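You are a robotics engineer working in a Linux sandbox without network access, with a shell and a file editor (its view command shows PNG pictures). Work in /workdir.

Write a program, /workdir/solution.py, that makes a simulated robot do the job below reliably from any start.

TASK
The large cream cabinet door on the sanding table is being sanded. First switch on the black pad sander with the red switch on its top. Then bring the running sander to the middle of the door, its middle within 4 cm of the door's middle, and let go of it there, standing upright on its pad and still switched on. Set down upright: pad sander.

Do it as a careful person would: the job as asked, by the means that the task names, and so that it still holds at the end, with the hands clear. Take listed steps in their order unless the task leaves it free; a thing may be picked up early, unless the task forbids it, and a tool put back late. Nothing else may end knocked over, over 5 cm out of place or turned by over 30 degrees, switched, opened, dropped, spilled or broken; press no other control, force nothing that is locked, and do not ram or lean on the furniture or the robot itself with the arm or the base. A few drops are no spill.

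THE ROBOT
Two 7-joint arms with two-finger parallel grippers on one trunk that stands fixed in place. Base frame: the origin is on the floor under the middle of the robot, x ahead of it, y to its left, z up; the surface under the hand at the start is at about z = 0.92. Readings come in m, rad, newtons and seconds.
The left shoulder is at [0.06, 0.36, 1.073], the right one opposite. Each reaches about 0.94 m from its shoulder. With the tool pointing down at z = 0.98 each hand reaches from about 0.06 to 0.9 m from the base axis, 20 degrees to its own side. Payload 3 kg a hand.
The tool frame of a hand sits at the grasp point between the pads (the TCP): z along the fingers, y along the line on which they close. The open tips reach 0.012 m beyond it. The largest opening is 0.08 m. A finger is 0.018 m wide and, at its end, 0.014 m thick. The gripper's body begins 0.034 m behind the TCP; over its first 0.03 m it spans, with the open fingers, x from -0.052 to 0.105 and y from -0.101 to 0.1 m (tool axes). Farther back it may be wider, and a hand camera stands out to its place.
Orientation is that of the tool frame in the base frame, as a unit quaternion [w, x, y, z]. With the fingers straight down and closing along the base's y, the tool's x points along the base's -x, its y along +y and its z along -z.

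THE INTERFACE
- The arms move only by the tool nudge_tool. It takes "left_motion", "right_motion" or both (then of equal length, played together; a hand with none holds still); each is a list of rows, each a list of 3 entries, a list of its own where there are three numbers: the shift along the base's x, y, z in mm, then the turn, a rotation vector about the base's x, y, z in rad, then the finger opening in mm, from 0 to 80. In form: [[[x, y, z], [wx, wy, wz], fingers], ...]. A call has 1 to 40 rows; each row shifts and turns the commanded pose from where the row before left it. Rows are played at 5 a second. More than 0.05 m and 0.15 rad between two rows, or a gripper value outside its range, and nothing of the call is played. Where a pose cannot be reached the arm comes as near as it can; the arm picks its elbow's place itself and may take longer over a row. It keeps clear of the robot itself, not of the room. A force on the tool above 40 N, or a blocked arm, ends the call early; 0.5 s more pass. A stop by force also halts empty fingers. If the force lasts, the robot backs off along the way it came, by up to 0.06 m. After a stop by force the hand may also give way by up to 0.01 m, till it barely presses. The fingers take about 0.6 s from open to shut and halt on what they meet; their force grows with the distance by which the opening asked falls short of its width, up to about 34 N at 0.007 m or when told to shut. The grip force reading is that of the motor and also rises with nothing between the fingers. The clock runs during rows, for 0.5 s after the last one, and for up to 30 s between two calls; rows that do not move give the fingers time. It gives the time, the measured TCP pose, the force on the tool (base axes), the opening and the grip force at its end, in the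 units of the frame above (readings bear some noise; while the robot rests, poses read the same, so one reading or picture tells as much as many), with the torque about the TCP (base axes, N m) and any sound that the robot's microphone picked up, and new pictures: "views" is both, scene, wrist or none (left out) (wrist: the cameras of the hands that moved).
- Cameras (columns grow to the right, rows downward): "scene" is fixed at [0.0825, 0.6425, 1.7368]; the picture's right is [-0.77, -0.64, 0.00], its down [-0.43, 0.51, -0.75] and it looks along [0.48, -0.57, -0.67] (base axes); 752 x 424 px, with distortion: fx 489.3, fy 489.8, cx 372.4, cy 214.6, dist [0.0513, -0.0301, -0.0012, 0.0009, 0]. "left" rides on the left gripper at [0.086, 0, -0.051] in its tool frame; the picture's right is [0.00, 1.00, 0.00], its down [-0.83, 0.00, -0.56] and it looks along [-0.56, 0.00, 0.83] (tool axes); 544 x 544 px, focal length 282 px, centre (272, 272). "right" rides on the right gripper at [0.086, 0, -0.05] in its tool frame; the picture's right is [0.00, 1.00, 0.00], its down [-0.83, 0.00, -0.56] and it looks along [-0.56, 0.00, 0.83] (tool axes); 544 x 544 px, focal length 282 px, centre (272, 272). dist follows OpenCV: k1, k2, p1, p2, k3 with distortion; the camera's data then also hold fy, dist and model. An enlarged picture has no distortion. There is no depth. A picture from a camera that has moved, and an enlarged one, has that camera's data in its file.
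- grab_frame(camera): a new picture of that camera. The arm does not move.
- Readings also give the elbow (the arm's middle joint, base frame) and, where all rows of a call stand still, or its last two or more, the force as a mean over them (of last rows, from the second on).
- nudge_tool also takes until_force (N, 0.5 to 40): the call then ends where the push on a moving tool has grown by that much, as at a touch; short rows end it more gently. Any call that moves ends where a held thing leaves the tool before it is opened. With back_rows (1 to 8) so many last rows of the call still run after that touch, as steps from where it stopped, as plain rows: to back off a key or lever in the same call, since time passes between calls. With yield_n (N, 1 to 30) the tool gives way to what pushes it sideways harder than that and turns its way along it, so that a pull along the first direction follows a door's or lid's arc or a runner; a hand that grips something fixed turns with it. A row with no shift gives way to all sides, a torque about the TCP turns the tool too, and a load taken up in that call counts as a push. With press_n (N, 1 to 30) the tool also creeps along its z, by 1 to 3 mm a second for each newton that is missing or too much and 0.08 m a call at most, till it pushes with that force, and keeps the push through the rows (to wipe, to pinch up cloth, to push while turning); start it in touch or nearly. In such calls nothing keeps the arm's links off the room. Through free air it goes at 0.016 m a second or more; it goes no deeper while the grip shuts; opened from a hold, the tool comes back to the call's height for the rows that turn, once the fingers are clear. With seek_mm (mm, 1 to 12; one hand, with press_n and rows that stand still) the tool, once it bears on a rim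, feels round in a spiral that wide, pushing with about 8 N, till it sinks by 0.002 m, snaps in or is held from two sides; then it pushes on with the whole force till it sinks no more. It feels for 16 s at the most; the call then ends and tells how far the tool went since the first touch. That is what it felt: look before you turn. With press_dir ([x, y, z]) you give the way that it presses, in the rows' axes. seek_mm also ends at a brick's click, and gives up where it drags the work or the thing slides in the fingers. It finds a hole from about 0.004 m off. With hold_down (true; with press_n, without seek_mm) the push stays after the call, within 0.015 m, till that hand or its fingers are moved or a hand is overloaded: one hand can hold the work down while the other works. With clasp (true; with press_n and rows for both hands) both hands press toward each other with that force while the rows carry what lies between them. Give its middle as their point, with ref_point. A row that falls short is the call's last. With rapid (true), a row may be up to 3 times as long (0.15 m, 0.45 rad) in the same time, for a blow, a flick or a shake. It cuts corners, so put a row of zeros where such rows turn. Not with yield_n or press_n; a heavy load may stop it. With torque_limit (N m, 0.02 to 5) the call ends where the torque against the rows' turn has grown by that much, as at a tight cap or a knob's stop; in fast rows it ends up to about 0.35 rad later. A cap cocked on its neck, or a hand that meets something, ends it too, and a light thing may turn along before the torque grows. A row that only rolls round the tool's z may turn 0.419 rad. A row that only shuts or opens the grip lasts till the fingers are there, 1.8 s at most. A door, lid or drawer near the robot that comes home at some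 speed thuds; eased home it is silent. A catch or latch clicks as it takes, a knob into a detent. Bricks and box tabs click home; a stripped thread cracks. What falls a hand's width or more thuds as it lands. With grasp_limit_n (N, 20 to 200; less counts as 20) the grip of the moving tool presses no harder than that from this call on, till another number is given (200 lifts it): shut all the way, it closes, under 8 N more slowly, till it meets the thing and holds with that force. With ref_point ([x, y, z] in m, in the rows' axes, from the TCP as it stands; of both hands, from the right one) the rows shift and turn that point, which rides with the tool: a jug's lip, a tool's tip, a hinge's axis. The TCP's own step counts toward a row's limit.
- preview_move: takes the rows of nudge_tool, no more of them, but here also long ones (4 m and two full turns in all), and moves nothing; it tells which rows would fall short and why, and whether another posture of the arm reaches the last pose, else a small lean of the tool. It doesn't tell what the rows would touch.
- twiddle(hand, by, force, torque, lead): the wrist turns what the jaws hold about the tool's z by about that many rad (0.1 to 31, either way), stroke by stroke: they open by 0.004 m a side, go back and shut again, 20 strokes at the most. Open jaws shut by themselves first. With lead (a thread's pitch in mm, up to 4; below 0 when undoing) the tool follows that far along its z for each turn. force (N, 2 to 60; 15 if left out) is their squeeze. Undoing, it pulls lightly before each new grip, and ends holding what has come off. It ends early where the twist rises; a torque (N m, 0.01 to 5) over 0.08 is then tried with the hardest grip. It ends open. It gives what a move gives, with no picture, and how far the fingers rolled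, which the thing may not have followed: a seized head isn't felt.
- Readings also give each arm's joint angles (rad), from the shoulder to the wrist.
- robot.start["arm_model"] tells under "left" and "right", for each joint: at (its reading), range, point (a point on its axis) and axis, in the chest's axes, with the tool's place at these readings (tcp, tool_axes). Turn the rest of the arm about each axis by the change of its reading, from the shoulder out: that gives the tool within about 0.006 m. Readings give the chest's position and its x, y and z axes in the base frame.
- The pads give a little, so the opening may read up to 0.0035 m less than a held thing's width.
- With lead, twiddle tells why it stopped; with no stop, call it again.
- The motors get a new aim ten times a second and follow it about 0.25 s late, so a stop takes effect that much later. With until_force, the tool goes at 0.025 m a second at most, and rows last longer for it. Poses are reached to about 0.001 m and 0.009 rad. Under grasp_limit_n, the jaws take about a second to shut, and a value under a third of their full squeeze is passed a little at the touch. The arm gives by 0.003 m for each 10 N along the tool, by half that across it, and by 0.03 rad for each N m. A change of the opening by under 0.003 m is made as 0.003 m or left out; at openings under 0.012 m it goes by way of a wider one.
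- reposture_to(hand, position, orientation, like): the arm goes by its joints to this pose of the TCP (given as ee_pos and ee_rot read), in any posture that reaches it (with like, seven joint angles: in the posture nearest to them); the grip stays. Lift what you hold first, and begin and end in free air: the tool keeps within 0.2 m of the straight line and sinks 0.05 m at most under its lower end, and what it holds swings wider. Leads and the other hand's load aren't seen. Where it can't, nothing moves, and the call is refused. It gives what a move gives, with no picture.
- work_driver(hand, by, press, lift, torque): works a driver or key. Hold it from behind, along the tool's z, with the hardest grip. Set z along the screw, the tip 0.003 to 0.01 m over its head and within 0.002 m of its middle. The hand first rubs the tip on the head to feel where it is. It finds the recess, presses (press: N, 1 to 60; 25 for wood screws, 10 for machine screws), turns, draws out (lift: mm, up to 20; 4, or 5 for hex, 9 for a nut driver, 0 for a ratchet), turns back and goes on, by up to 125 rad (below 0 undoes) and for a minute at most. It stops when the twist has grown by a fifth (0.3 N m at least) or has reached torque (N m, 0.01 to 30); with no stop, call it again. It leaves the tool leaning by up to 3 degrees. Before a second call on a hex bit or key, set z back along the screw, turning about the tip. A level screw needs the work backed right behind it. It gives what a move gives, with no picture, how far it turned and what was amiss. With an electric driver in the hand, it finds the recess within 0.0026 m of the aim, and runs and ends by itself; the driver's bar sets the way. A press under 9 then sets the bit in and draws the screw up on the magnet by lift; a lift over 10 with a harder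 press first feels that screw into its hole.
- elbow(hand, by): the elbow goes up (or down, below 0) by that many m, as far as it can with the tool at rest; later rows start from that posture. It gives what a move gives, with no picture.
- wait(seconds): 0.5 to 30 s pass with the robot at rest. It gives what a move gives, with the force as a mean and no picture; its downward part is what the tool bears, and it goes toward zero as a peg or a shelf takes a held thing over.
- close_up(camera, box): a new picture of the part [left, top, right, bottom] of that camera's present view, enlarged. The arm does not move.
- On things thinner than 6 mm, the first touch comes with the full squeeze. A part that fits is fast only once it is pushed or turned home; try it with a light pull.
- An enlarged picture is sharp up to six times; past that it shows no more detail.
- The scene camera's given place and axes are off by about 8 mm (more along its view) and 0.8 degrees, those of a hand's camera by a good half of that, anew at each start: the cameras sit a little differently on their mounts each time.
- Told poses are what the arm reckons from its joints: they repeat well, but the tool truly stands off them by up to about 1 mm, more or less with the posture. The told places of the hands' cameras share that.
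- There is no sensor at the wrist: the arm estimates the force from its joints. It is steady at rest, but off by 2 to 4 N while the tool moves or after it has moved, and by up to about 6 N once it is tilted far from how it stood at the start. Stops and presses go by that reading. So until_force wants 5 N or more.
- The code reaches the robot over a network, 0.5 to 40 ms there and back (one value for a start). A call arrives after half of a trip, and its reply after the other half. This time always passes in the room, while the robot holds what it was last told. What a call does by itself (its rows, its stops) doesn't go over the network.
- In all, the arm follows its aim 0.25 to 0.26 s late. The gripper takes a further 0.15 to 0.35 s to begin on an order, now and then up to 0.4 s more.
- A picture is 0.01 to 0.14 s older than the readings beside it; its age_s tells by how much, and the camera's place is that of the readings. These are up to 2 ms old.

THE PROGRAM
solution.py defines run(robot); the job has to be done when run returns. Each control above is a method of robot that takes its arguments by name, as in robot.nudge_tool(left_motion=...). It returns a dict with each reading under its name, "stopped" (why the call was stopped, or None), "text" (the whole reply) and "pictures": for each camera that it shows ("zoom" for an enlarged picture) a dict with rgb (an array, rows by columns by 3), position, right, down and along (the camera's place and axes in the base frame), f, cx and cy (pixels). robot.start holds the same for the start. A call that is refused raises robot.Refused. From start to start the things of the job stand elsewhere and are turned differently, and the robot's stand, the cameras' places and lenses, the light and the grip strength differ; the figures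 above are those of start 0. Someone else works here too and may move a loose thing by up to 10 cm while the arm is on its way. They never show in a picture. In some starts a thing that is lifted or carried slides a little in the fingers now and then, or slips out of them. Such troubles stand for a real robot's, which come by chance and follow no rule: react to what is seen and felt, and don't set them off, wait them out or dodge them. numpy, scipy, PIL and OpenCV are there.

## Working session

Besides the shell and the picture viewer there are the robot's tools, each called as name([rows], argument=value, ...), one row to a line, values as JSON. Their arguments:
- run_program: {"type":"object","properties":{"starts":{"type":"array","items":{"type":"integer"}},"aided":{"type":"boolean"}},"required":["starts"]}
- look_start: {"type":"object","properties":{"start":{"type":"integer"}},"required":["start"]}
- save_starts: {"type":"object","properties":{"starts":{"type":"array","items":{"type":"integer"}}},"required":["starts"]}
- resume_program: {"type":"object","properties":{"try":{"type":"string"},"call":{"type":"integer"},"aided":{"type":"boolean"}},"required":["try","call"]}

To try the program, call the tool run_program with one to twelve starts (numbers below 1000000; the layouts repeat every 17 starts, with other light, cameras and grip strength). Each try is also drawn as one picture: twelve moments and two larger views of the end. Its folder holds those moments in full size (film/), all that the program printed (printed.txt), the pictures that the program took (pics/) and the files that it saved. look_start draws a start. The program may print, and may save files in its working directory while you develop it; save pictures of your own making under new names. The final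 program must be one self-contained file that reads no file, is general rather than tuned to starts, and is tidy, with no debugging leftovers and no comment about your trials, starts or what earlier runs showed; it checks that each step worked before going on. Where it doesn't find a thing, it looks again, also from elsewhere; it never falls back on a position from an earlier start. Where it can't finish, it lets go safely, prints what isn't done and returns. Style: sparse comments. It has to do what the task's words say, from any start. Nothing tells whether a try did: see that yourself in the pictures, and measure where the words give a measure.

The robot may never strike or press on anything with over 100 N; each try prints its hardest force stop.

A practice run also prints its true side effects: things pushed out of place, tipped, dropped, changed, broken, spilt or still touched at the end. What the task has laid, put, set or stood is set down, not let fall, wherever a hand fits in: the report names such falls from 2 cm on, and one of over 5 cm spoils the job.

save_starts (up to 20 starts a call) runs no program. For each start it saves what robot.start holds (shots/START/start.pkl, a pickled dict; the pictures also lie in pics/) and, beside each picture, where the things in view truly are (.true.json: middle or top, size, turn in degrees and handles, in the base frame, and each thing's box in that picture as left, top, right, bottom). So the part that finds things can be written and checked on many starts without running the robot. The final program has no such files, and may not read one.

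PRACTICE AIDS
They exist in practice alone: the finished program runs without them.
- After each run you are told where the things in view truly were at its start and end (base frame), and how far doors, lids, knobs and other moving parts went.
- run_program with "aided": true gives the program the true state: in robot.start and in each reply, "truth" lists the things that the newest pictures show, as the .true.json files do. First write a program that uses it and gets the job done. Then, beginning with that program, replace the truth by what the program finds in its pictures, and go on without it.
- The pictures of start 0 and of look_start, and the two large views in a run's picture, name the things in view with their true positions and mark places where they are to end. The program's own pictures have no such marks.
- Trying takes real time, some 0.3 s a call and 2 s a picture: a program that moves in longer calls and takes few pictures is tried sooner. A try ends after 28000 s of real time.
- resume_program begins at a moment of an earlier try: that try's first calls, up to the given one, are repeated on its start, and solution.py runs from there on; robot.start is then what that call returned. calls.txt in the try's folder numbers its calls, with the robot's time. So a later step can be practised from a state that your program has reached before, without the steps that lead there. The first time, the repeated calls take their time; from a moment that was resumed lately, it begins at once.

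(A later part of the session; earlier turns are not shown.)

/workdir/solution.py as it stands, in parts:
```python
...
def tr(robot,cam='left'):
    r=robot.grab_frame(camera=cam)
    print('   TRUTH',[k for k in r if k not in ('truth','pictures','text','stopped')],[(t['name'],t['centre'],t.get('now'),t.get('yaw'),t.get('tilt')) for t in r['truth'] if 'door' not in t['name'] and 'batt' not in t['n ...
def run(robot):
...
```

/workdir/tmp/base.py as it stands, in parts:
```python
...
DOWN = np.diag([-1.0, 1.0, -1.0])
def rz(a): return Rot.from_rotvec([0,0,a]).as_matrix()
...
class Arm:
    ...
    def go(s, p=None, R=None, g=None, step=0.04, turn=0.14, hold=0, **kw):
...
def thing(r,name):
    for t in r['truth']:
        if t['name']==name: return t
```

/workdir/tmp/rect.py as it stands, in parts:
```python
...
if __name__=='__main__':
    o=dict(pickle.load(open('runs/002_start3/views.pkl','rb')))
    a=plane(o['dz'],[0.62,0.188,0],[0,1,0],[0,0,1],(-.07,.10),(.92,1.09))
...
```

```bash
cd /workdir; cat $(ls -d runs/* | tail -1)/printed.txt
```

```text
left go [0.62  0.183 1.112] -> [0.6193, 0.1832, 1.1124] [0.002, 0.707, 0.707, -0.001] F [1.7, 0.9, -1.5] T [-0.07, 0.15, -0.22] w 0.0 31.1 stop None
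   TRUTH ['taken'] [('sander switch', [0.62, 0.188, 1.062], 0.0, None, None), ('pad sander', [0.62, 0.198, 0.997], None, -90.0, 0)]
left go [0.62  0.183 1.092] -> [0.6197, 0.1834, 1.0919] [0.002, 0.707, 0.707, -0.001] F [0.9, -0.4, -1.3] T [0.04, 0.12, -0.01] w 0.0 31.1 stop None
left go [0.62  0.183 1.067] -> [0.6193, 0.1834, 1.0791] [0.002, 0.707, 0.707, -0.001] F [0.7, 0.2, 0.4] T [0.03, 0.07, -0.14] w 0.0 31.0 stop stopped in row 17 (left hand): the force on the tool changed by as much as was asked; the commanded pose now lies on the row's line, as far along as the tool got
     ["stopped in row 17 (left hand): the force on the tool changed by as much as was asked; the commanded pose now lies on the row's line, as far along as the tool got"]
   TRUTH ['taken'] [('sander switch', [0.62, 0.188, 1.062], 0.0, None, None), ('pad sander', [0.62, 0.198, 0.997], None, -90.0, 0)]
left go [0.6193 0.1834 1.0941] -> [0.6202, 0.184, 1.0939] [0.002, 0.706, 0.708, -0.001] F [-1.0, -0.1, -1.4] T [0.05, 0.02, -0.06] w 0.0 31.1 stop None
left go [0.62   0.2085 1.0941] -> [0.6204, 0.2087, 1.0935] [0.002, 0.707, 0.707, -0.001] F [0.6, 0.6, -0.9] T [0.01, 0.1, -0.18] w 0.0 31.5 stop None
left go [0.62   0.2085 1.0751] -> [0.6204, 0.2088, 1.0745] [0.002, 0.707, 0.707, -0.001] F [-0.6, 0.0, 0.9] T [-0.03, -0.02, -0.07] w 0.0 30.8 stop None
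   TRUTH ['taken'] [('sander switch', [0.62, 0.188, 1.062], 0.0, None, None), ('pad sander', [0.62, 0.198, 0.997], None, -90.0, 0)]
left go [0.62   0.2065 1.0751] -> [0.6206, 0.207, 1.0749] [0.002, 0.707, 0.707, -0.001] F [-0.8, 0.6, -0.3] T [-0.01, -0.16, -0.19] w 0.0 30.8 stop None
   TRUTH ['taken'] [('sander switch', [0.62, 0.188, 1.062], 0.0, None, None), ('pad sander', [0.62, 0.198, 0.997], None, -90.0, 0)]
left go [0.62   0.2045 1.0751] -> [0.6206, 0.2049, 1.0747] [0.002, 0.707, 0.707, -0.001] F [-0.5, 0.8, 0.1] T [-0.03, -0.22, -0.19] w 0.0 30.6 stop None
   TRUTH ['taken'] [('sander switch', [0.62, 0.188, 1.062], 0.0, None, None), ('pad sander', [0.62, 0.198, 0.997], None, -90.0, 0)]
left go [0.62   0.2025 1.0751] -> [0.6206, 0.2035, 1.075] [0.001, 0.706, 0.708, 0.0] F [0.3, 2.6, 0.2] T [0.03, -0.05, -0.2] w 0.0 30.8 stop None
   TRUTH ['taken'] [('sander switch', [0.62, 0.187, 1.062], 0.001, None, None), ('pad sander', [0.62, 0.198, 0.997], None, -90.0, 0)]
left go [0.62   0.2005 1.0751] -> [0.6205, 0.2008, 1.0749] [0.002, 0.707, 0.707, -0.001] F [0.4, 2.7, -0.2] T [-0.19, 0.12, -0.07] w 0.0 30.9 stop None
   TRUTH ['taken'] [('sander switch', [0.62, 0.184, 1.062], 0.0036, None, None), ('pad sander', [0.62, 0.198, 0.997], None, -90.0, 0)]
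left go [0.62   0.1985 1.0751] -> [0.6206, 0.1991, 1.0748] [0.001, 0.706, 0.708, 0.0] F [0.5, 3.7, -0.1] T [-0.19, 0.07, -0.04] w 0.0 31.0 stop None
   TRUTH ['taken'] [('sander switch', [0.62, 0.183, 1.062], 0.0053, None, None), ('pad sander', [0.62, 0.198, 0.997], None, -90.0, 0)]
left go [0.62   0.1965 1.0751] -> [0.6208, 0.1972, 1.075] [0.002, 0.707, 0.707, -0.001] F [0.0, 3.0, -0.9] T [-0.15, 0.16, -0.2] w 0.0 30.7 stop None
   TRUTH ['taken'] [('sander switch', [0.62, 0.181, 1.062], 0.0073, None, None), ('pad sander', [0.62, 0.198, 0.997], None, -90.0, 0)]
left go [0.62   0.1945 1.0751] -> [0.6204, 0.1946, 1.0749] [0.002, 0.707, 0.707, -0.001] F [0.1, 2.1, -0.5] T [0.08, 0.11, -0.15] w 0.0 31.0 stop None
   TRUTH ['taken'] [('sander switch', [0.62, 0.178, 1.062], 0.0096, None, None), ('pad sander', [0.62, 0.198, 0.997], None, -90.0, 0)]
left go [0.62   0.1925 1.0751] -> [0.6206, 0.1935, 1.0752] [0.001, 0.706, 0.708, 0.0] F [0.4, 3.1, 0.1] T [0.11, 0.16, -0.1] w 0.0 31.4 stop None
   TRUTH ['taken'] [('sander switch', [0.62, 0.177, 1.062], 0.01, None, None), ('pad sander', [0.62, 0.197, 0.997], None, -90.0, 0)]
left go [0.62   0.1905 1.0751] -> [0.6202, 0.1915, 1.0754] [0.002, 0.706, 0.708, -0.001] F [1.8, 3.6, 0.0] T [-0.07, 0.17, -0.19] w 0.0 30.3 stop None
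   TRUTH ['taken'] [('sander switch', [0.62, 0.175, 1.062], 0.01, None, None), ('pad sander', [0.62, 0.195, 0.997], None, -90.0, 0)]
left go [0.62   0.1925 1.0751] -> [0.6207, 0.193, 1.0754] [0.002, 0.706, 0.708, -0.001] F [2.0, -0.1, -0.2] T [0.0, 0.17, -0.08] w 0.0 30.9 stop None
left go [0.62   0.1925 1.1251] -> [0.62, 0.1931, 1.125] [0.002, 0.706, 0.708, -0.001] F [0.3, 0.3, 0.2] T [0.07, 0.01, -0.13] w 0.0 31.3 stop None
   TRUTH ['taken'] [('sander switch', [0.62, 0.175, 1.062], 0.01, None, None), ('pad sander', [0.62, 0.195, 0.997], None, -90.0, 0)]
ngles: [0.408, -0.14, 0.11, 1.456, 0.017, 1.822, 0.522]
right_elbow: [0.0899, -0.3369, 1.3971]
chest position: [0.0001, -0.0001, 1.0731]
chest axes: [[1.0, 0.0, 0.0], [0.0, 1.0, 0.0], [0.0, 0.0, 1.0]]
   TRUTH ['taken'] [('sander switch', [0.62, 0.175, 1.062], 0.01, None, None), ('pad sander', [0.62, 0.195, 0.997], None, -90.0, 0)]
ngles: [0.408, -0.14, 0.11, 1.456, 0.017, 1.822, 0.522]
right_elbow: [0.0899, -0.3369, 1.3971]
chest position: [0.0001, -0.0001, 1.0731]
chest axes: [[1.0, 0.0, 0.0], [0.0, 1.0, 0.0], [0.0, 0.0, 1.0]]
   TRUTH ['taken'] [('sander switch', [0.62, 0.175, 1.062], 0.01, None, None), ('pad sander', [0.62, 0.195, 0.997], None, -90.0, 0)]
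ngles: [0.408, -0.14, 0.11, 1.456, 0.017, 1.822, 0.522]
right_elbow: [0.0899, -0.3369, 1.3971]
chest position: [0.0001, -0.0001, 1.0731]
chest axes: [[1.0, 0.0, 0.0], [0.0, 1.0, 0.0], [0.0, 0.0, 1.0]]
   TRUTH ['taken'] [('sander switch', [0.62, 0.175, 1.062], 0.01, None, None), ('pad sander', [0.62, 0.195, 0.997], None, -90.0, 0)]
```

```bash
cd /workdir; cat tmp/base.py > solution.py; cat >> solution.py <<'EOF'
def tr(robot,cam='left'):
    r=robot.grab_frame(camera=cam)
    print('   TRUTH',[(t['name'],t['centre'],t.get('now'),t.get('yaw'),t.get('tilt')) for t in r['truth'] if 'door' not in t['name'] and 'batt' not in t['name']])
    return r
def run(robot):
    L = Arm(robot,'left'); L.g=0
    r=tr(robot); print(r['text'], r['taken'])
    sw = np.array(thing(r,'sander switch')['centre'])
    R=rz(-np.pi/2)@DOWN
    L.go(sw+[-0.10,0,0.12], DOWN, g=80); r=tr(robot)
    L.go(sw+[-0.10,0,0.05], DOWN); r=tr(robot)
    L.go(sw+[0,0,0.12], R); r=tr(robot)
    head=sw+[0,0.004,0]
    L.go([head[0],head[1],1.09], R, hold=2); tr(robot)
    L.go([head[0],head[1],1.040], R, step=0.005, until_force=6); tr(robot)
    L.go(g=0, hold=5); tr(robot)
    L.go(L.p+[0,0,0.02], step=0.005, hold=3); tr(robot)
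    r=robot.wait(seconds=2); print(r['text'])
    L.go(L.p+[0.03,-0.24,0], step=0.02, hold=3); tr(robot)
    L.go(L.p+[0,0,-0.025], step=0.002, until_force=6); tr(robot)
    r=robot.wait(seconds=1); print(r['left_contact_force'])
    L.go(g=80, hold=4); tr(robot)
    L.go(L.p+[0,0,0.08], step=0.01); tr(robot)
EOF
```

```text
(no output)
```

resume_program(try="004_start3", call=35, aided=true)

```text
start 3: the program ran to its end; ended at 68 s after 25 calls; force stops 0; side effects: none; picture: runs/005_start3/film.png
truly, at the start (base frame, m): sander switch middle [0.62, 0.188, 1.062], slid to 0.0 (shut 0.0, open 0.01); pad sander middle [0.62, 0.198, 0.997], turned -90.0 degrees; large cabinet door middle [0.65, -0.048, 0.93], turned -90.0 degrees; sander battery middle [0.62, 0.246, 1.05], turned -90.0 degrees
truly, at the end (base frame, m): sander switch middle [0.652, -0.066, 1.062], slid to 0.01 (shut 0.0, open 0.01); pad sander middle [0.652, -0.046, 0.997], turned -90.0 degrees; large cabinet door middle [0.65, -0.048, 0.93], turned -90.0 degrees; sander battery middle [0.652, 0.002, 1.05], turned -90.0 degrees
truly, parts that move: sander switch slides from 0 (shut) to 10 (open) mm: 0 at the start, 0 to 10 on the way, 10 at the end
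F [-0.6, 0.6, -10.4] T [-0.35, 0.02, -0.04] w 0.0724 39.9 stop None
   TRUTH [('sander switch', [0.622, 0.175, 1.082], 0.01, None, None), ('pad sander', [0.622, 0.195, 1.017], None, -90.0, 0)]
t: 54.9
left_ee_pos: [0.6211, 0.1788, 1.0592]
left_ee_rot: [-0.001, 0.708, 0.707, -0.002]
left_contact_force: [-0.5, 0.6, -10.4]
left_mean force: [-0.52, 0.61, -10.4]
left_torque: [-0.34, 0.03, -0.04]
left_gripper_width: 0.0724
left_grip_force: 40.0
left_joint angles: [0.211, 0.136, 0.105, 1.927, -0.014, 1.082, -1.25]
left_elbow: [0.1801, 0.325, 1.3751]
right_ee_pos: [0.4709, -0.1163, 1.3674]
right_ee_rot: [0.001, -0.001, 1.0, 0.001]
right_contact_force: [-0.3, 0.4, 1.4]
right_mean force: [-0.33, 0.43, 1.45]
right_torque: [-0.14, 0.04, 0.02]
right_gripper_width: 0.0799
right_grip_force: 0.1
right_joint angles: [0.408, -0.14, 0.11, 1.456, 0.017, 1.822, 0.522]
right_elbow: [0.0899, -0.3369, 1.3971]
chest position: [0.0003, 0.0, 1.0731]
chest axes: [[1.0, 0.0, -0.0002], [0.0, 1.0, -0.0001], [0.0002, 0.0001, 1.0]]
left go [ 0.65  -0.061  1.06 ] -> [0.6506, -0.0614, 1.0588] [-0.001, 0.708, 0.707, 0.002] F [0.7, 1.7, -12.8] T [-0.36, 0.11, -0.18] w 0.0724 39.7 stop None
   TRUTH [('sander switch', [0.652, -0.066, 1.082], 0.01, None, None), ('pad sander', [0.652, -0.046, 1.017], None, -90.0, 0)]
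left go [ 0.65  -0.061  1.035] -> [0.6512, -0.0617, 1.0397] [-0.001, 0.708, 0.707, 0.001] F [0.3, 0.7, -9.6] T [-0.21, -0.04, -0.07] w 0.0724 39.8 stop stopped in row 12 (left hand): the force on the tool changed by as much as was asked; the commanded pose now lies on the row's line, as far along as the tool got
     ["stopped in row 12 (left hand): the force on the tool changed by as much as was asked; the commanded pose now lies on the row's line, as far along as the tool got"]
   TRUTH [('sander switch', [0.652, -0.066, 1.063], 0.01, None, None), ('pad sander', [0.652, -0.046, 0.998], None, -90.0, 0)]
[0.2, 0.8, -9.4]
left go [ 0.6512 -0.0617  1.0397] -> [0.6504, -0.0625, 1.0397] [-0.001, 0.708, 0.707, 0.001] F [-0.8, 1.4, -0.9] T [-0.14, -0.07, -0.12] w 0.0799 0.0 stop None
   TRUTH [('sander switch', [0.652, -0.066, 1.062], 0.01, None, None), ('pad sander', [0.652, -0.046, 0.997], None, -90.0, 0)]
left go [ 0.6512 -0.0617  1.1197] -> [0.6507, -0.0621, 1.1198] [-0.001, 0.708, 0.707, 0.001] F [0.9, -1.3, -0.8] T [0.05, 0.05, -0.08] w 0.0799 0.0 stop None
   TRUTH [('sander switch', [0.652, -0.066, 1.062], 0.01, None, None), ('pad sander', [0.652, -0.046, 0.997], None, -90.0, 0)]
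```

```bash
cd /workdir; ls runs; cat $(ls -d runs/* | tail -1)/printed.txt
```

```text
002_start3
003_start3
004_start3
005_start3
   TRUTH [('sander switch', [0.62, 0.175, 1.062], 0.01, None, None), ('pad sander', [0.62, 0.195, 0.997], None, -90.0, 0)]
taken 
left go [0.52  0.175 1.182] -> [0.5215, 0.1745, 1.1809] [0.0, -0.002, 1.0, -0.001] F [1.6, 0.8, 0.0] T [-0.05, 0.16, -0.06] w 0.0799 0.0 stop None
   TRUTH [('sander switch', [0.62, 0.175, 1.062], 0.01, None, None), ('pad sander', [0.62, 0.195, 0.997], None, -90.0, 0)]
left go [0.52  0.175 1.112] -> [0.5212, 0.1747, 1.1111] [-0.001, 0.001, 1.0, -0.001] F [-0.1, 0.0, -1.1] T [0.02, -0.01, -0.06] w 0.0799 0.1 stop None
   TRUTH [('sander switch', [0.62, 0.175, 1.062], 0.01, None, None), ('pad sander', [0.62, 0.195, 0.997], None, -90.0, 0)]
left go [0.62  0.175 1.182] -> [0.621, 0.1749, 1.1815] [-0.002, 0.709, 0.705, 0.001] F [1.2, -0.2, -0.8] T [-0.01, 0.06, -0.15] w 0.0799 0.0 stop None
   TRUTH [('sander switch', [0.62, 0.175, 1.062], 0.01, None, None), ('pad sander', [0.62, 0.195, 0.997], None, -90.0, 0)]
left go [0.62  0.179 1.09 ] -> [0.6205, 0.1791, 1.089] [-0.002, 0.708, 0.706, 0.001] F [0.3, 1.5, -1.3] T [-0.18, 0.07, -0.08] w 0.0799 0.1 stop None
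   TRUTH [('sander switch', [0.62, 0.175, 1.062], 0.01, None, None), ('pad sander', [0.62, 0.195, 0.997], None, -90.0, 0)]
left go [0.62  0.179 1.04 ] -> [0.6205, 0.1791, 1.0395] [-0.002, 0.708, 0.706, 0.001] F [1.0, 1.0, 0.7] T [-0.06, 0.13, -0.01] w 0.0799 0.0 stop None
   TRUTH [('sander switch', [0.62, 0.175, 1.062], 0.01, None, None), ('pad sander', [0.62, 0.195, 0.997], None, -90.0, 0)]
left go [0.62  0.179 1.04 ] -> [0.6201, 0.1788, 1.0396] [-0.002, 0.708, 0.706, 0.001] F [0.7, 0.3, 0.6] T [0.09, 0.1, -0.11] w 0.0724 40.1 stop None
   TRUTH [('sander switch', [0.621, 0.175, 1.062], 0.01, None, None), ('pad sander', [0.621, 0.195, 0.997], None, -90.0, 0)]
left go [0.62  0.179 1.06 ] -> [0.6211, 0.1788, 1.0592] [-0.001, 0.708, 0.707, -0.002] F [-0.6, 0.6, -10.4] T [-0.35, 0.02, -0.04] w 0.0724 39.9 stop None
   TRUTH [('sander switch', [0.622, 0.175, 1.082], 0.01, None, None), ('pad sander', [0.622, 0.195, 1.017], None, -90.0, 0)]
t: 54.9
left_ee_pos: [0.6211, 0.1788, 1.0592]
left_ee_rot: [-0.001, 0.708, 0.707, -0.002]
left_contact_force: [-0.5, 0.6, -10.4]
left_mean force: [-0.52, 0.61, -10.4]
left_torque: [-0.34, 0.03, -0.04]
left_gripper_width: 0.0724
left_grip_force: 40.0
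left_joint angles: [0.211, 0.136, 0.105, 1.927, -0.014, 1.082, -1.25]
left_elbow: [0.1801, 0.325, 1.3751]
right_ee_pos: [0.4709, -0.1163, 1.3674]
right_ee_rot: [0.001, -0.001, 1.0, 0.001]
right_contact_force: [-0.3, 0.4, 1.4]
right_mean force: [-0.33, 0.43, 1.45]
right_torque: [-0.14, 0.04, 0.02]
right_gripper_width: 0.0799
right_grip_force: 0.1
right_joint angles: [0.408, -0.14, 0.11, 1.456, 0.017, 1.822, 0.522]
right_elbow: [0.0899, -0.3369, 1.3971]
chest position: [0.0003, 0.0, 1.0731]
chest axes: [[1.0, 0.0, -0.0002], [0.0, 1.0, -0.0001], [0.0002, 0.0001, 1.0]]
left go [ 0.65  -0.061  1.06 ] -> [0.6506, -0.0614, 1.0588] [-0.001, 0.708, 0.707, 0.002] F [0.7, 1.7, -12.8] T [-0.36, 0.11, -0.18] w 0.0724 39.7 stop None
   TRUTH [('sander switch', [0.652, -0.066, 1.082], 0.01, None, None), ('pad sander', [0.652, -0.046, 1.017], None, -90.0, 0)]
left go [ 0.65  -0.061  1.035] -> [0.6512, -0.0617, 1.0397] [-0.001, 0.708, 0.707, 0.001] F [0.3, 0.7, -9.6] T [-0.21, -0.04, -0.07] w 0.0724 39.8 stop stopped in row 12 (left hand): the force on the tool changed by as much as was asked; the commanded pose now lies on the row's line, as far along as the tool got
     ["stopped in row 12 (left hand): the force on the tool changed by as much as was asked; the commanded pose now lies on the row's line, as far along as the tool got"]
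   TRUTH [('sander switch', [0.652, -0.066, 1.063], 0.01, None, None), ('pad sander', [0.652, -0.046, 0.998], None, -90.0, 0)]
[0.2, 0.8, -9.4]
left go [ 0.6512 -0.0617  1.0397] -> [0.6504, -0.0625, 1.0397] [-0.001, 0.708, 0.707, 0.001] F [-0.8, 1.4, -0.9] T [-0.14, -0.07, -0.12] w 0.0799 0.0 stop None
   TRUTH [('sander switch', [0.652, -0.066, 1.062], 0.01, None, None), ('pad sander', [0.652, -0.046, 0.997], None, -90.0, 0)]
left go [ 0.6512 -0.0617  1.1197] -> [0.6507, -0.0621, 1.1198] [-0.001, 0.708, 0.707, 0.001] F [0.9, -1.3, -0.8] T [0.05, 0.05, -0.08] w 0.0799 0.0 stop None
   TRUTH [('sander switch', [0.652, -0.066, 1.062], 0.01, None, None), ('pad sander', [0.652, -0.046, 0.997], None, -90.0, 0)]
```

View /workdir/runs/005_start3/film.png

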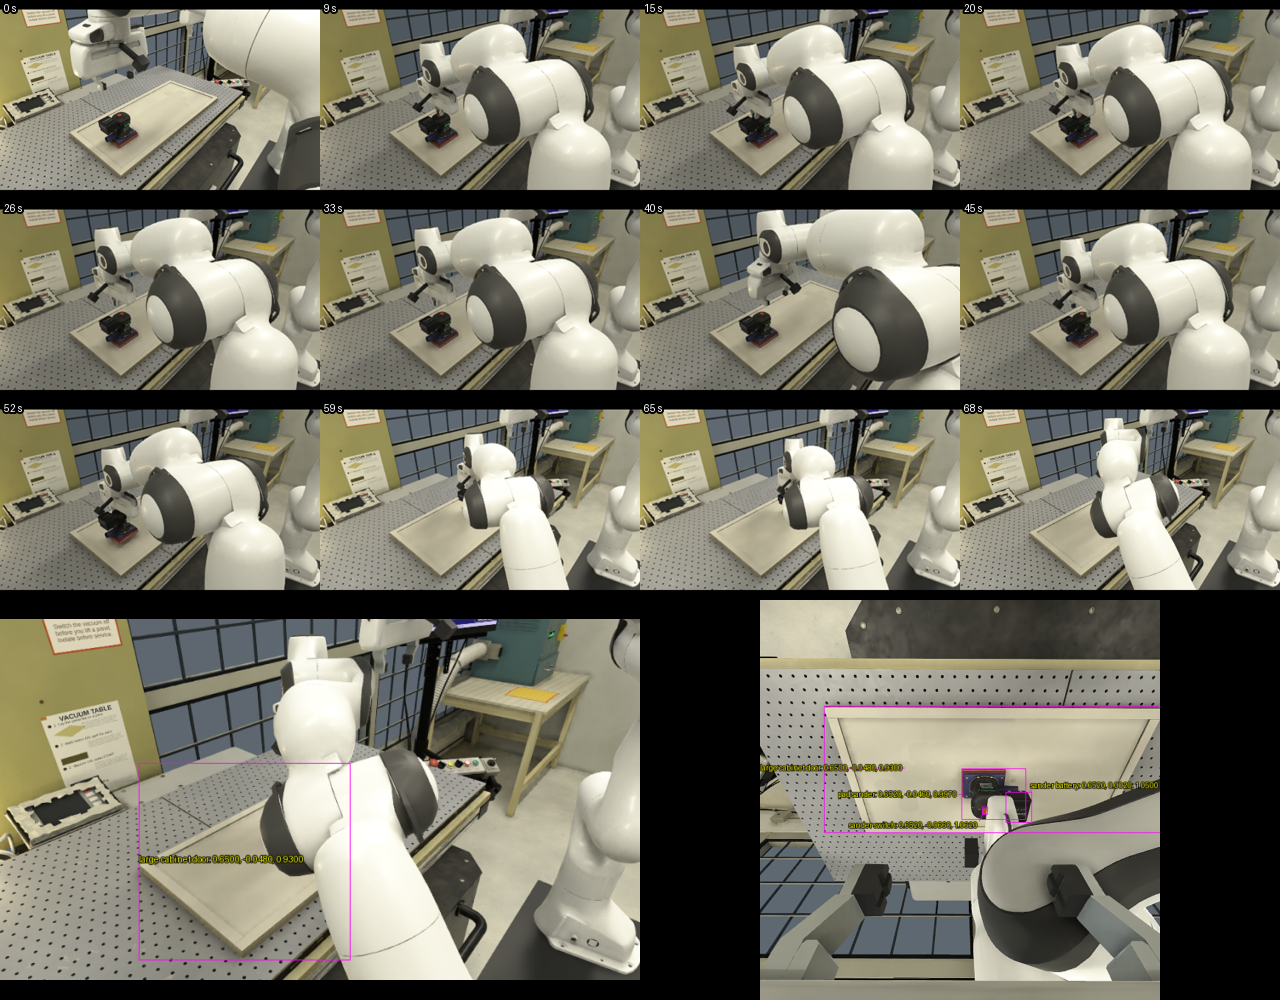

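```bash
cd /workdir; ls runs/005_start3/pics/*.png; python3 -c "
import glob,numpy as np,cv2
from PIL import Image
f=sorted(glob.glob('runs/005_start3/pics/*left.png'))[-11:]
ims=[np.array(Image.open(x).convert('RGB')) for x in f]
ims=[ims[i] for i in (1,2,3,5,7,10)]
Image.fromarray(np.vstack([np.hstack(ims[:3]),np.hstack(ims[3:6])])).save('tmp/z.png')
"
```

```text
runs/005_start3/pics/042_left.png
runs/005_start3/pics/045_left.png
runs/005_start3/pics/047_left.png
runs/005_start3/pics/049_left.png
runs/005_start3/pics/052_left.png
runs/005_start3/pics/054_left.png
runs/005_start3/pics/056_left.png
runs/005_start3/pics/059_left.png
runs/005_start3/pics/063_left.png
runs/005_start3/pics/065_left.png
runs/005_start3/pics/069_left.png
runs/005_start3/pics/071_left.png
```

View /workdir/tmp/z.png

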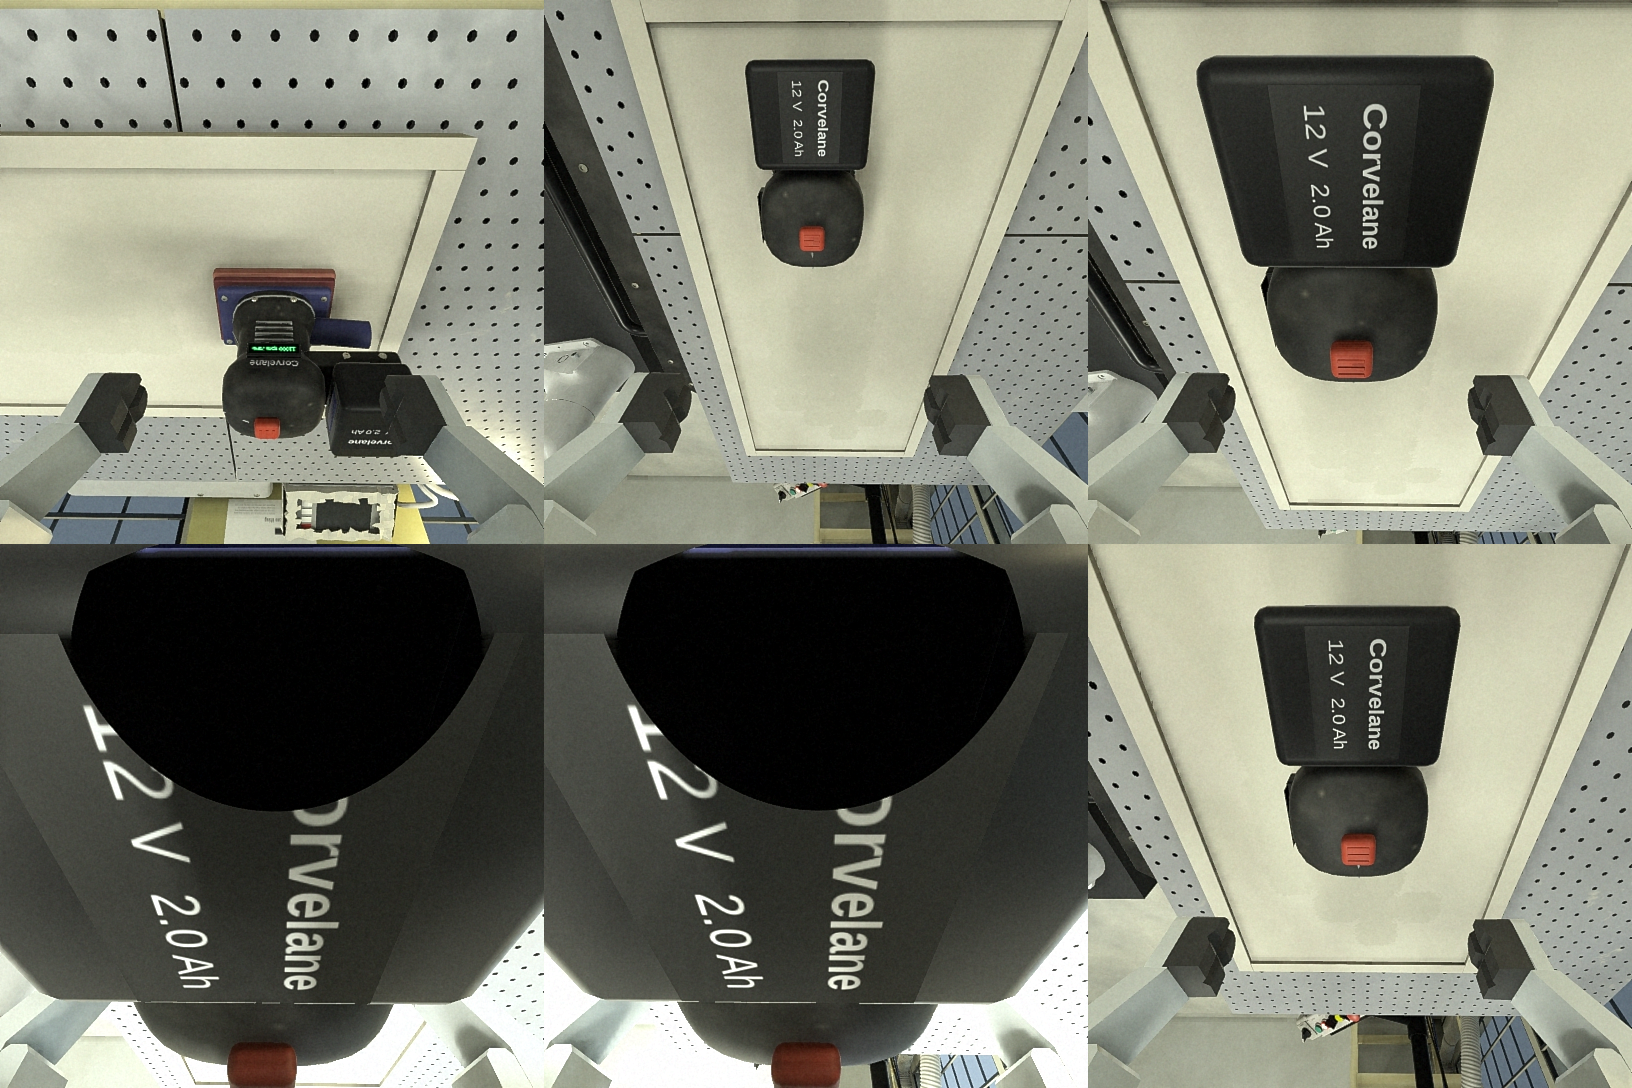

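View /workdir/tmp/m_scene.png

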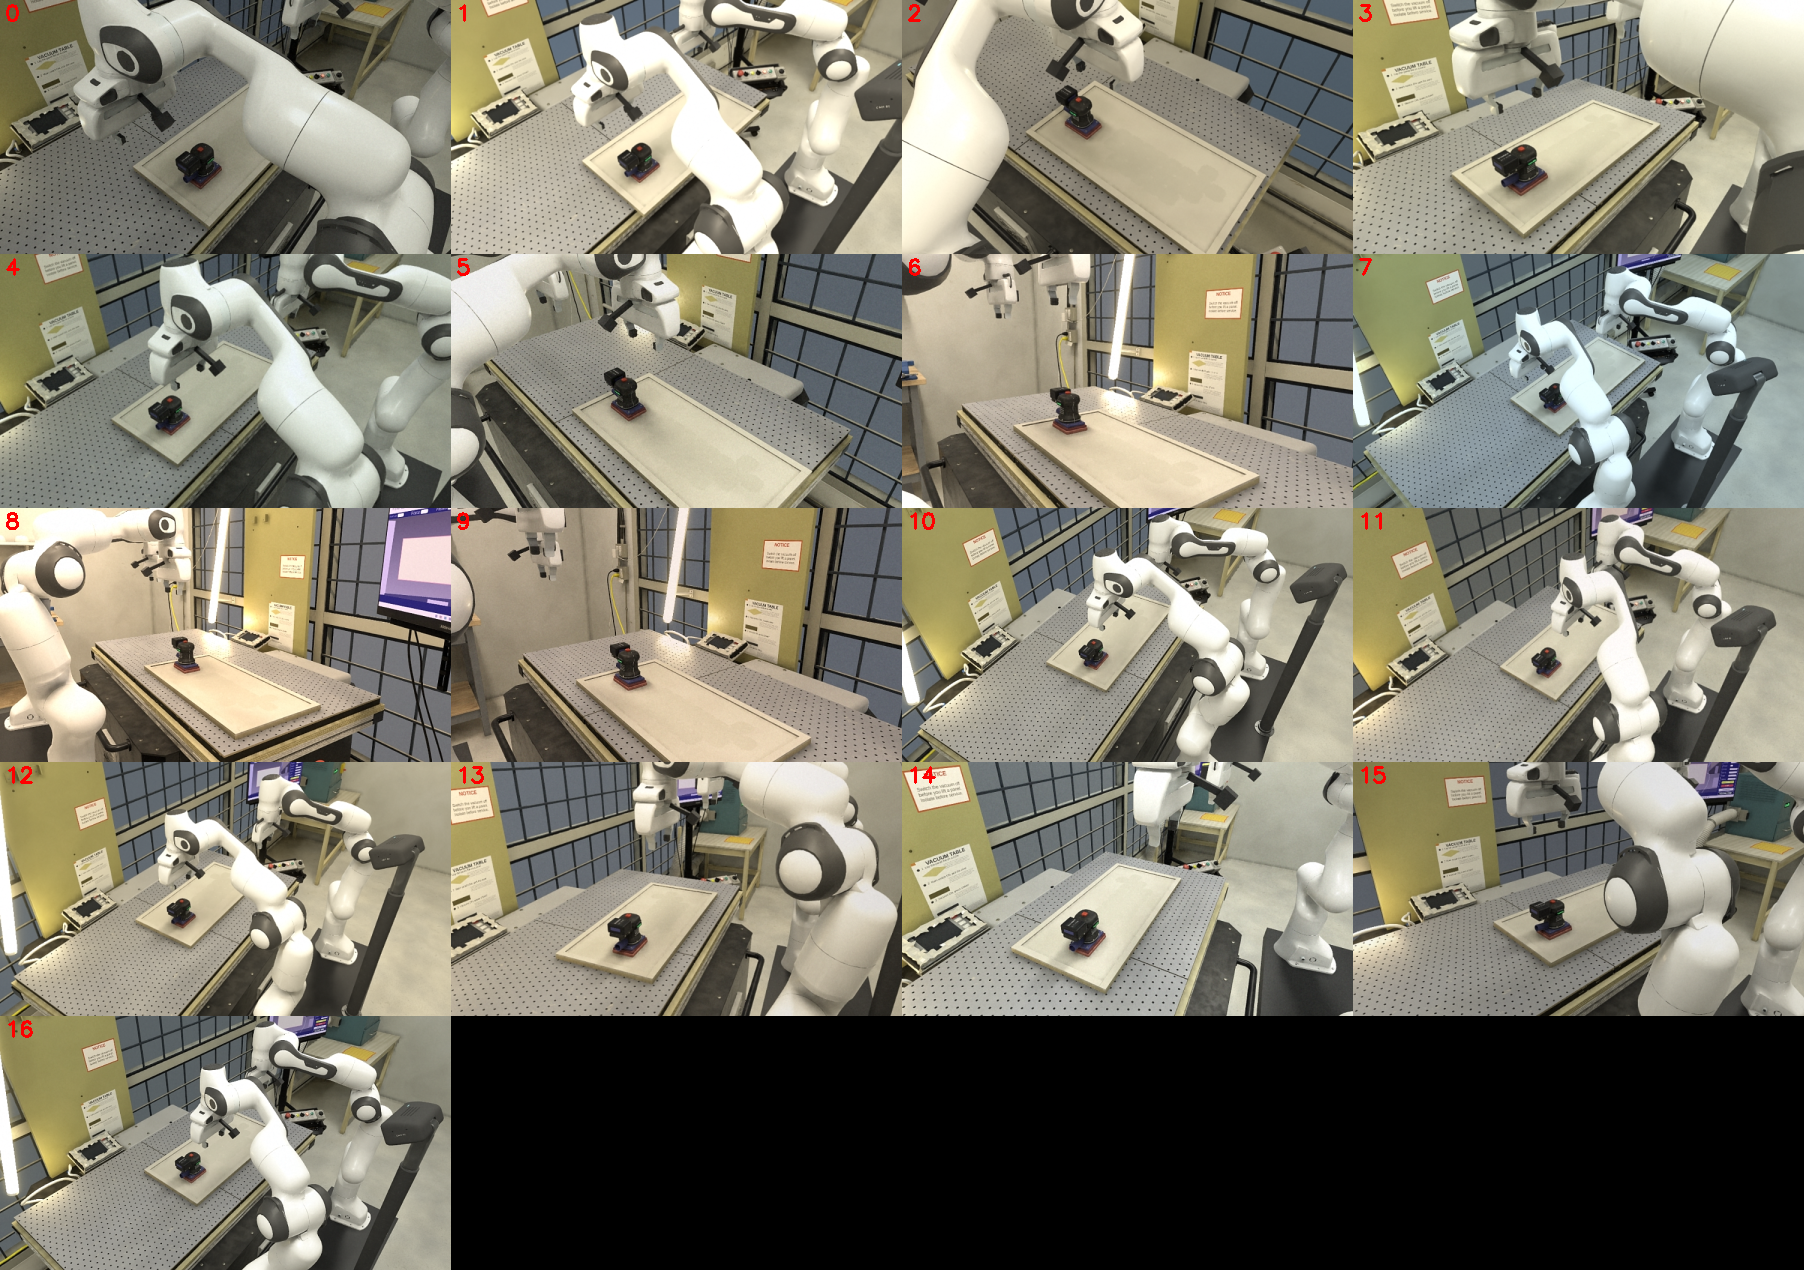

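```bash
cd /workdir; cat > tmp/reach.py <<'EOF'
import sys; sys.path.insert(0,'tmp')
from base import *
import json
m=pickle.load(open('shots/0/start.pkl','rb'))['arm_model']['left']
P=np.array(m['point']); print('upper',np.linalg.norm(P[3]-P[0]),'fore',np.linalg.norm(P[4]-P[3]),'tcp',np.array(m['tcp'])-P[4])
def wrist(hand,p,R):
    sh=np.array([0.06,0.36 if hand=='left' else -0.36,1.073])
    v=np.array(p)-0.207*R[:,2]-sh
    a=v@R[:,2]
    return np.hypot(np.sqrt(v@v-a*a)-0.088,a)
for i in range(17):
    T={t['name']:t for t in json.load(open(f'shots/{i}/pics/000_right.true.json'))['things']}
    s=np.array(T['pad sander']['centre'])+[0,-0.014,0.042]; g=np.array(T['large cabinet door']['centre'])+[0,-0.014,0.109]
    out=f'{i:2d} {s[:2]} {g[:2]} '
    for hand,yaw,pitch in [('left',-90,0),('right',90,0),('right',90,15),('right',90,30)]:
        R=Rot.from_rotvec([np.radians(pitch),0,0]).as_matrix()@rz(np.radians(yaw))@DOWN
        out+=f'| {hand[0]}{pitch} '+' '.join(f'{wrist(hand,q-0.05*R[:,2],R):.3f}' for q in (s,g))
    print(out)
EOF
python3 tmp/reach.py
```

```text
upper 0.3265466122929466 fore 0.392734414076485 tcp [ 0.088   0.0061 -0.2069]
 0 [0.548 0.182] [ 0.578 -0.064] | l0 0.486 0.623| r0 0.679 0.555| r15 0.627 0.521| r30 0.579 0.489
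 1 [0.5   0.182] [ 0.53  -0.064] | l0 0.446 0.589| r0 0.650 0.518| r15 0.595 0.481| r30 0.545 0.447
 2 [ 0.62  -0.007] [ 0.65  -0.253] | l0 0.623 0.795| r0 0.616 0.558| r15 0.579 0.546| r30 0.544 0.536
 3 [0.62  0.184] [ 0.65  -0.062] | l0 0.547 0.675| r0 0.728 0.615| r15 0.679 0.583| r30 0.635 0.555
 4 [0.72  0.113] [ 0.75  -0.133] | l0 0.656 0.792| r0 0.758 0.676| r15 0.717 0.655| r30 0.680 0.635
 5 [ 0.62  -0.028] [ 0.65  -0.274] | l0 0.634 0.809| r0 0.606 0.555| r15 0.570 0.545| r30 0.537 0.537
 6 [0.62  0.176] [ 0.65 -0.07] | l0 0.549 0.680| r0 0.722 0.612| r15 0.674 0.581| r30 0.630 0.553
 7 [0.62  0.042] [ 0.65  -0.204] | l0 0.599 0.762| r0 0.641 0.568| r15 0.601 0.550| r30 0.563 0.535
 8 [0.62  0.077] [ 0.65  -0.169] | l0 0.584 0.739| r0 0.661 0.577| r15 0.618 0.556| r30 0.579 0.537
 9 [0.67  0.203] [ 0.7   -0.043] | l0 0.586 0.705| r0 0.775 0.665| r15 0.728 0.634| r30 0.685 0.606
10 [0.67  0.182] [ 0.7   -0.064] | l0 0.591 0.715| r0 0.761 0.656| r15 0.715 0.627| r30 0.673 0.601
11 [0.62  0.035] [ 0.65  -0.211] | l0 0.602 0.766| r0 0.638 0.566| r15 0.597 0.550| r30 0.560 0.535
12 [0.727 0.082] [ 0.757 -0.164] | l0 0.673 0.815| r0 0.746 0.674| r15 0.708 0.655| r30 0.673 0.639
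13 [0.62  0.066] [ 0.65 -0.18] | l0 0.588 0.746| r0 0.655 0.574| r15 0.612 0.554| r30 0.574 0.536
14 [0.743 0.182] [ 0.773 -0.064] | l0 0.657 0.774| r0 0.815 0.719| r15 0.772 0.693| r30 0.733 0.669
15 [0.684 0.082] [ 0.714 -0.164] | l0 0.636 0.782| r0 0.712 0.635| r15 0.672 0.615| r30 0.635 0.598
16 [0.684 0.082] [ 0.714 -0.164] | l0 0.636 0.782| r0 0.712 0.635| r15 0.672 0.615| r30 0.635 0.598
```

```bash
cd /workdir; cat > tmp/arm.py <<'EOF'
import numpy as np, cv2, pickle
from scipy.spatial.transform import Rotation as Rot
DOWN = np.diag([-1.0, 1.0, -1.0]); UP=np.array([0,0,1.0])
def rot(v): return Rot.from_rotvec(v).as_matrix()
def tool(yaw, lean=(0,0,0)): return rot(lean)@rot(yaw*UP)@DOWN
class Arm:
    def __init__(s, robot, hand):
        s.robot, s.hand, s.r, s.g = robot, hand, robot.start, 80
        s.sh=np.array([0.06,0.36 if hand=='left' else -0.36,1.073])
    @property
    def p(s): return np.array(s.r[s.hand+'_ee_pos'])
    @property
    def R(s): return Rot.from_quat(np.roll(s.r[s.hand+'_ee_rot'],-1)).as_matrix()
    def stretch(s,p,R):
        v=np.array(p)-0.207*R[:,2]-s.sh; a=v@R[:,2]
        return np.hypot(np.sqrt(v@v-a*a)-0.088,a)
    def go(s, p=None, R=None, g=None, step=0.035, hold=1, **kw):
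        p = s.p if p is None else np.array(p,float); R = s.R if R is None else R; s.g = s.g if g is None else g
        d=p-s.p; w=Rot.from_matrix(R@s.R.T).as_rotvec()
        n=int(max(1,np.ceil(np.linalg.norm(d)/step),np.ceil(np.linalg.norm(w)/0.13)))
        rows=[[(d/n*1000).tolist(),(w/n).tolist(),float(s.g)]]*n+[[[0,0,0],[0,0,0],float(s.g)]]*hold
        s.r=r=s.robot.nudge_tool(**{s.hand+'_motion':rows},**kw); h=s.hand
        print(h,r['t'],np.round(p,4),'err',np.round((s.p-p)*1000,1),round(Rot.from_matrix(R@s.R.T).magnitude(),3),'F',r[h+'_contact_force'],'T',r[h+'_torque'],'w',r[h+'_gripper_width'],r[h+'_grip_force'],'str %.3f'%s.stretch(p,R),(r['stopped'] or '')[:60])
        extra=[l for l in r['text'].split('\n') if not l.startswith(('left_','right_','chest','t:','left joints','right joints','stopped in'))]
        if extra: print('    ',extra)
        return r
EOF
cat tmp/arm.py > solution.py; cat >> solution.py <<'EOF'
def run(robot):
    T={}; out=[]
    def upd(r):
        for t in r['truth']:
            if t['name'] in T and np.linalg.norm(np.subtract(t['centre'],T[t['name']]['centre']))>0.002 and 'batt' not in t['name']: print('   CHANGE',t['name'],T[t['name']]['centre'],t['centre'],t.get('yaw'),t.get('tilt'),t.get('now'))
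            T[t['name']]=t
    def shot(A,tag):
        r=robot.grab_frame(camera=A.hand); upd(r); out.append((tag,A.hand,r['pictures'][A.hand],dict(T)))
        pickle.dump(out,open('views.pkl','wb'))
    def S():
        t=T['pad sander']; yaw=np.radians(t['yaw']); f=np.array([np.cos(yaw),np.sin(yaw),0])
        o=np.array(t['centre'])+0.017*f; o[2]=t['foot_top_z'][0]
        return o,yaw,f
    def views(A,yaws):
        for y in yaws:
            o,yaw,f=S(); H=o+0.123*UP
            out_=H-A.sh; out_[2]=0; out_/=np.linalg.norm(out_)
            for lean in np.arange(0.3,0.9,0.05):
                R=tool(y,lean*np.cross(out_,UP)); p=H-0.1*R[:,2]
                if A.stretch(p,R)<0.70: break
            A.go(p,R); shot(A,'cal')
    upd(robot.start)
    L,Rr=Arm(robot,'left'),Arm(robot,'right')
    Rr.go([0.40,-0.42,1.35],DOWN)
    o,yaw,f=S()
    views(L,[yaw+np.pi/2,yaw+np.pi/4,yaw])
    for k in range(3):
        o,yaw,f=S(); R=tool(yaw)
        L.go(o-0.0275*f+0.175*UP,R,g=0,hold=3); shot(L,'hover')
        if np.linalg.norm(S()[0]-o)<0.002: break
    L.go(o-0.0275*f+0.150*UP,R,step=0.01)
    L.go(o-0.0275*f+0.128*UP,R,step=0.001,until_force=5); z=L.p[2]; print('touch',z-o[2]); shot(L,'touch')
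    b=o-0.0275*f; b[2]=z+0.0035
    L.go(b,R); L.go(b+0.0155*f,R,step=0.002); L.go(b+0.013*f,R)
    L.go(b+0.013*f+0.04*UP,R,step=0.02); shot(L,'after')
    L.go(L.p+[-0.05,0.05,0.08],R,g=80)
    L.go([0.40,0.42,1.35],DOWN)
    d=np.array(T['large cabinet door']['centre'])
    Rr.go([d[0]-0.18,d[1],1.40],DOWN); shot(Rr,'door')
    o,yaw,f=S()
    views(Rr,[yaw+np.pi/2,yaw+3*np.pi/4,yaw+np.pi])
    for k in range(3):
        o,yaw,f=S(); R=tool(yaw+np.pi,0.5*np.cross(UP,f)); G=o-0.004*f+0.102*UP
        Rr.go(G-0.06*R[:,2],R); shot(Rr,'hover')
        if np.linalg.norm(S()[0]-o)<0.002: break
    Rr.go(G,R,step=0.004,until_force=6); shot(Rr,'in')
    Rr.go(G,R,g=0,hold=5); shot(Rr,'grip')
    Rr.go(G+0.016*UP,R,step=0.004,hold=3); shot(Rr,'lift')
    d=np.array(T['large cabinet door']['centre']); goal=d+0.013*f; goal[2]=G[2]
    Rr.go(goal+0.016*UP,R,step=0.015,hold=3); shot(Rr,'carry')
    Rr.go(goal-0.012*UP,R,step=0.002,until_force=6)
    Rr.go(Rr.p-0.003*UP,R,hold=3)
    Rr.go(g=80,hold=5); shot(Rr,'open')
    Rr.go(Rr.p-0.06*R[:,2],R,step=0.01); shot(Rr,'after')
    Rr.go([d[0]-0.18,d[1],1.40],DOWN); shot(Rr,'door')
EOF
```

```text
(no output)
```

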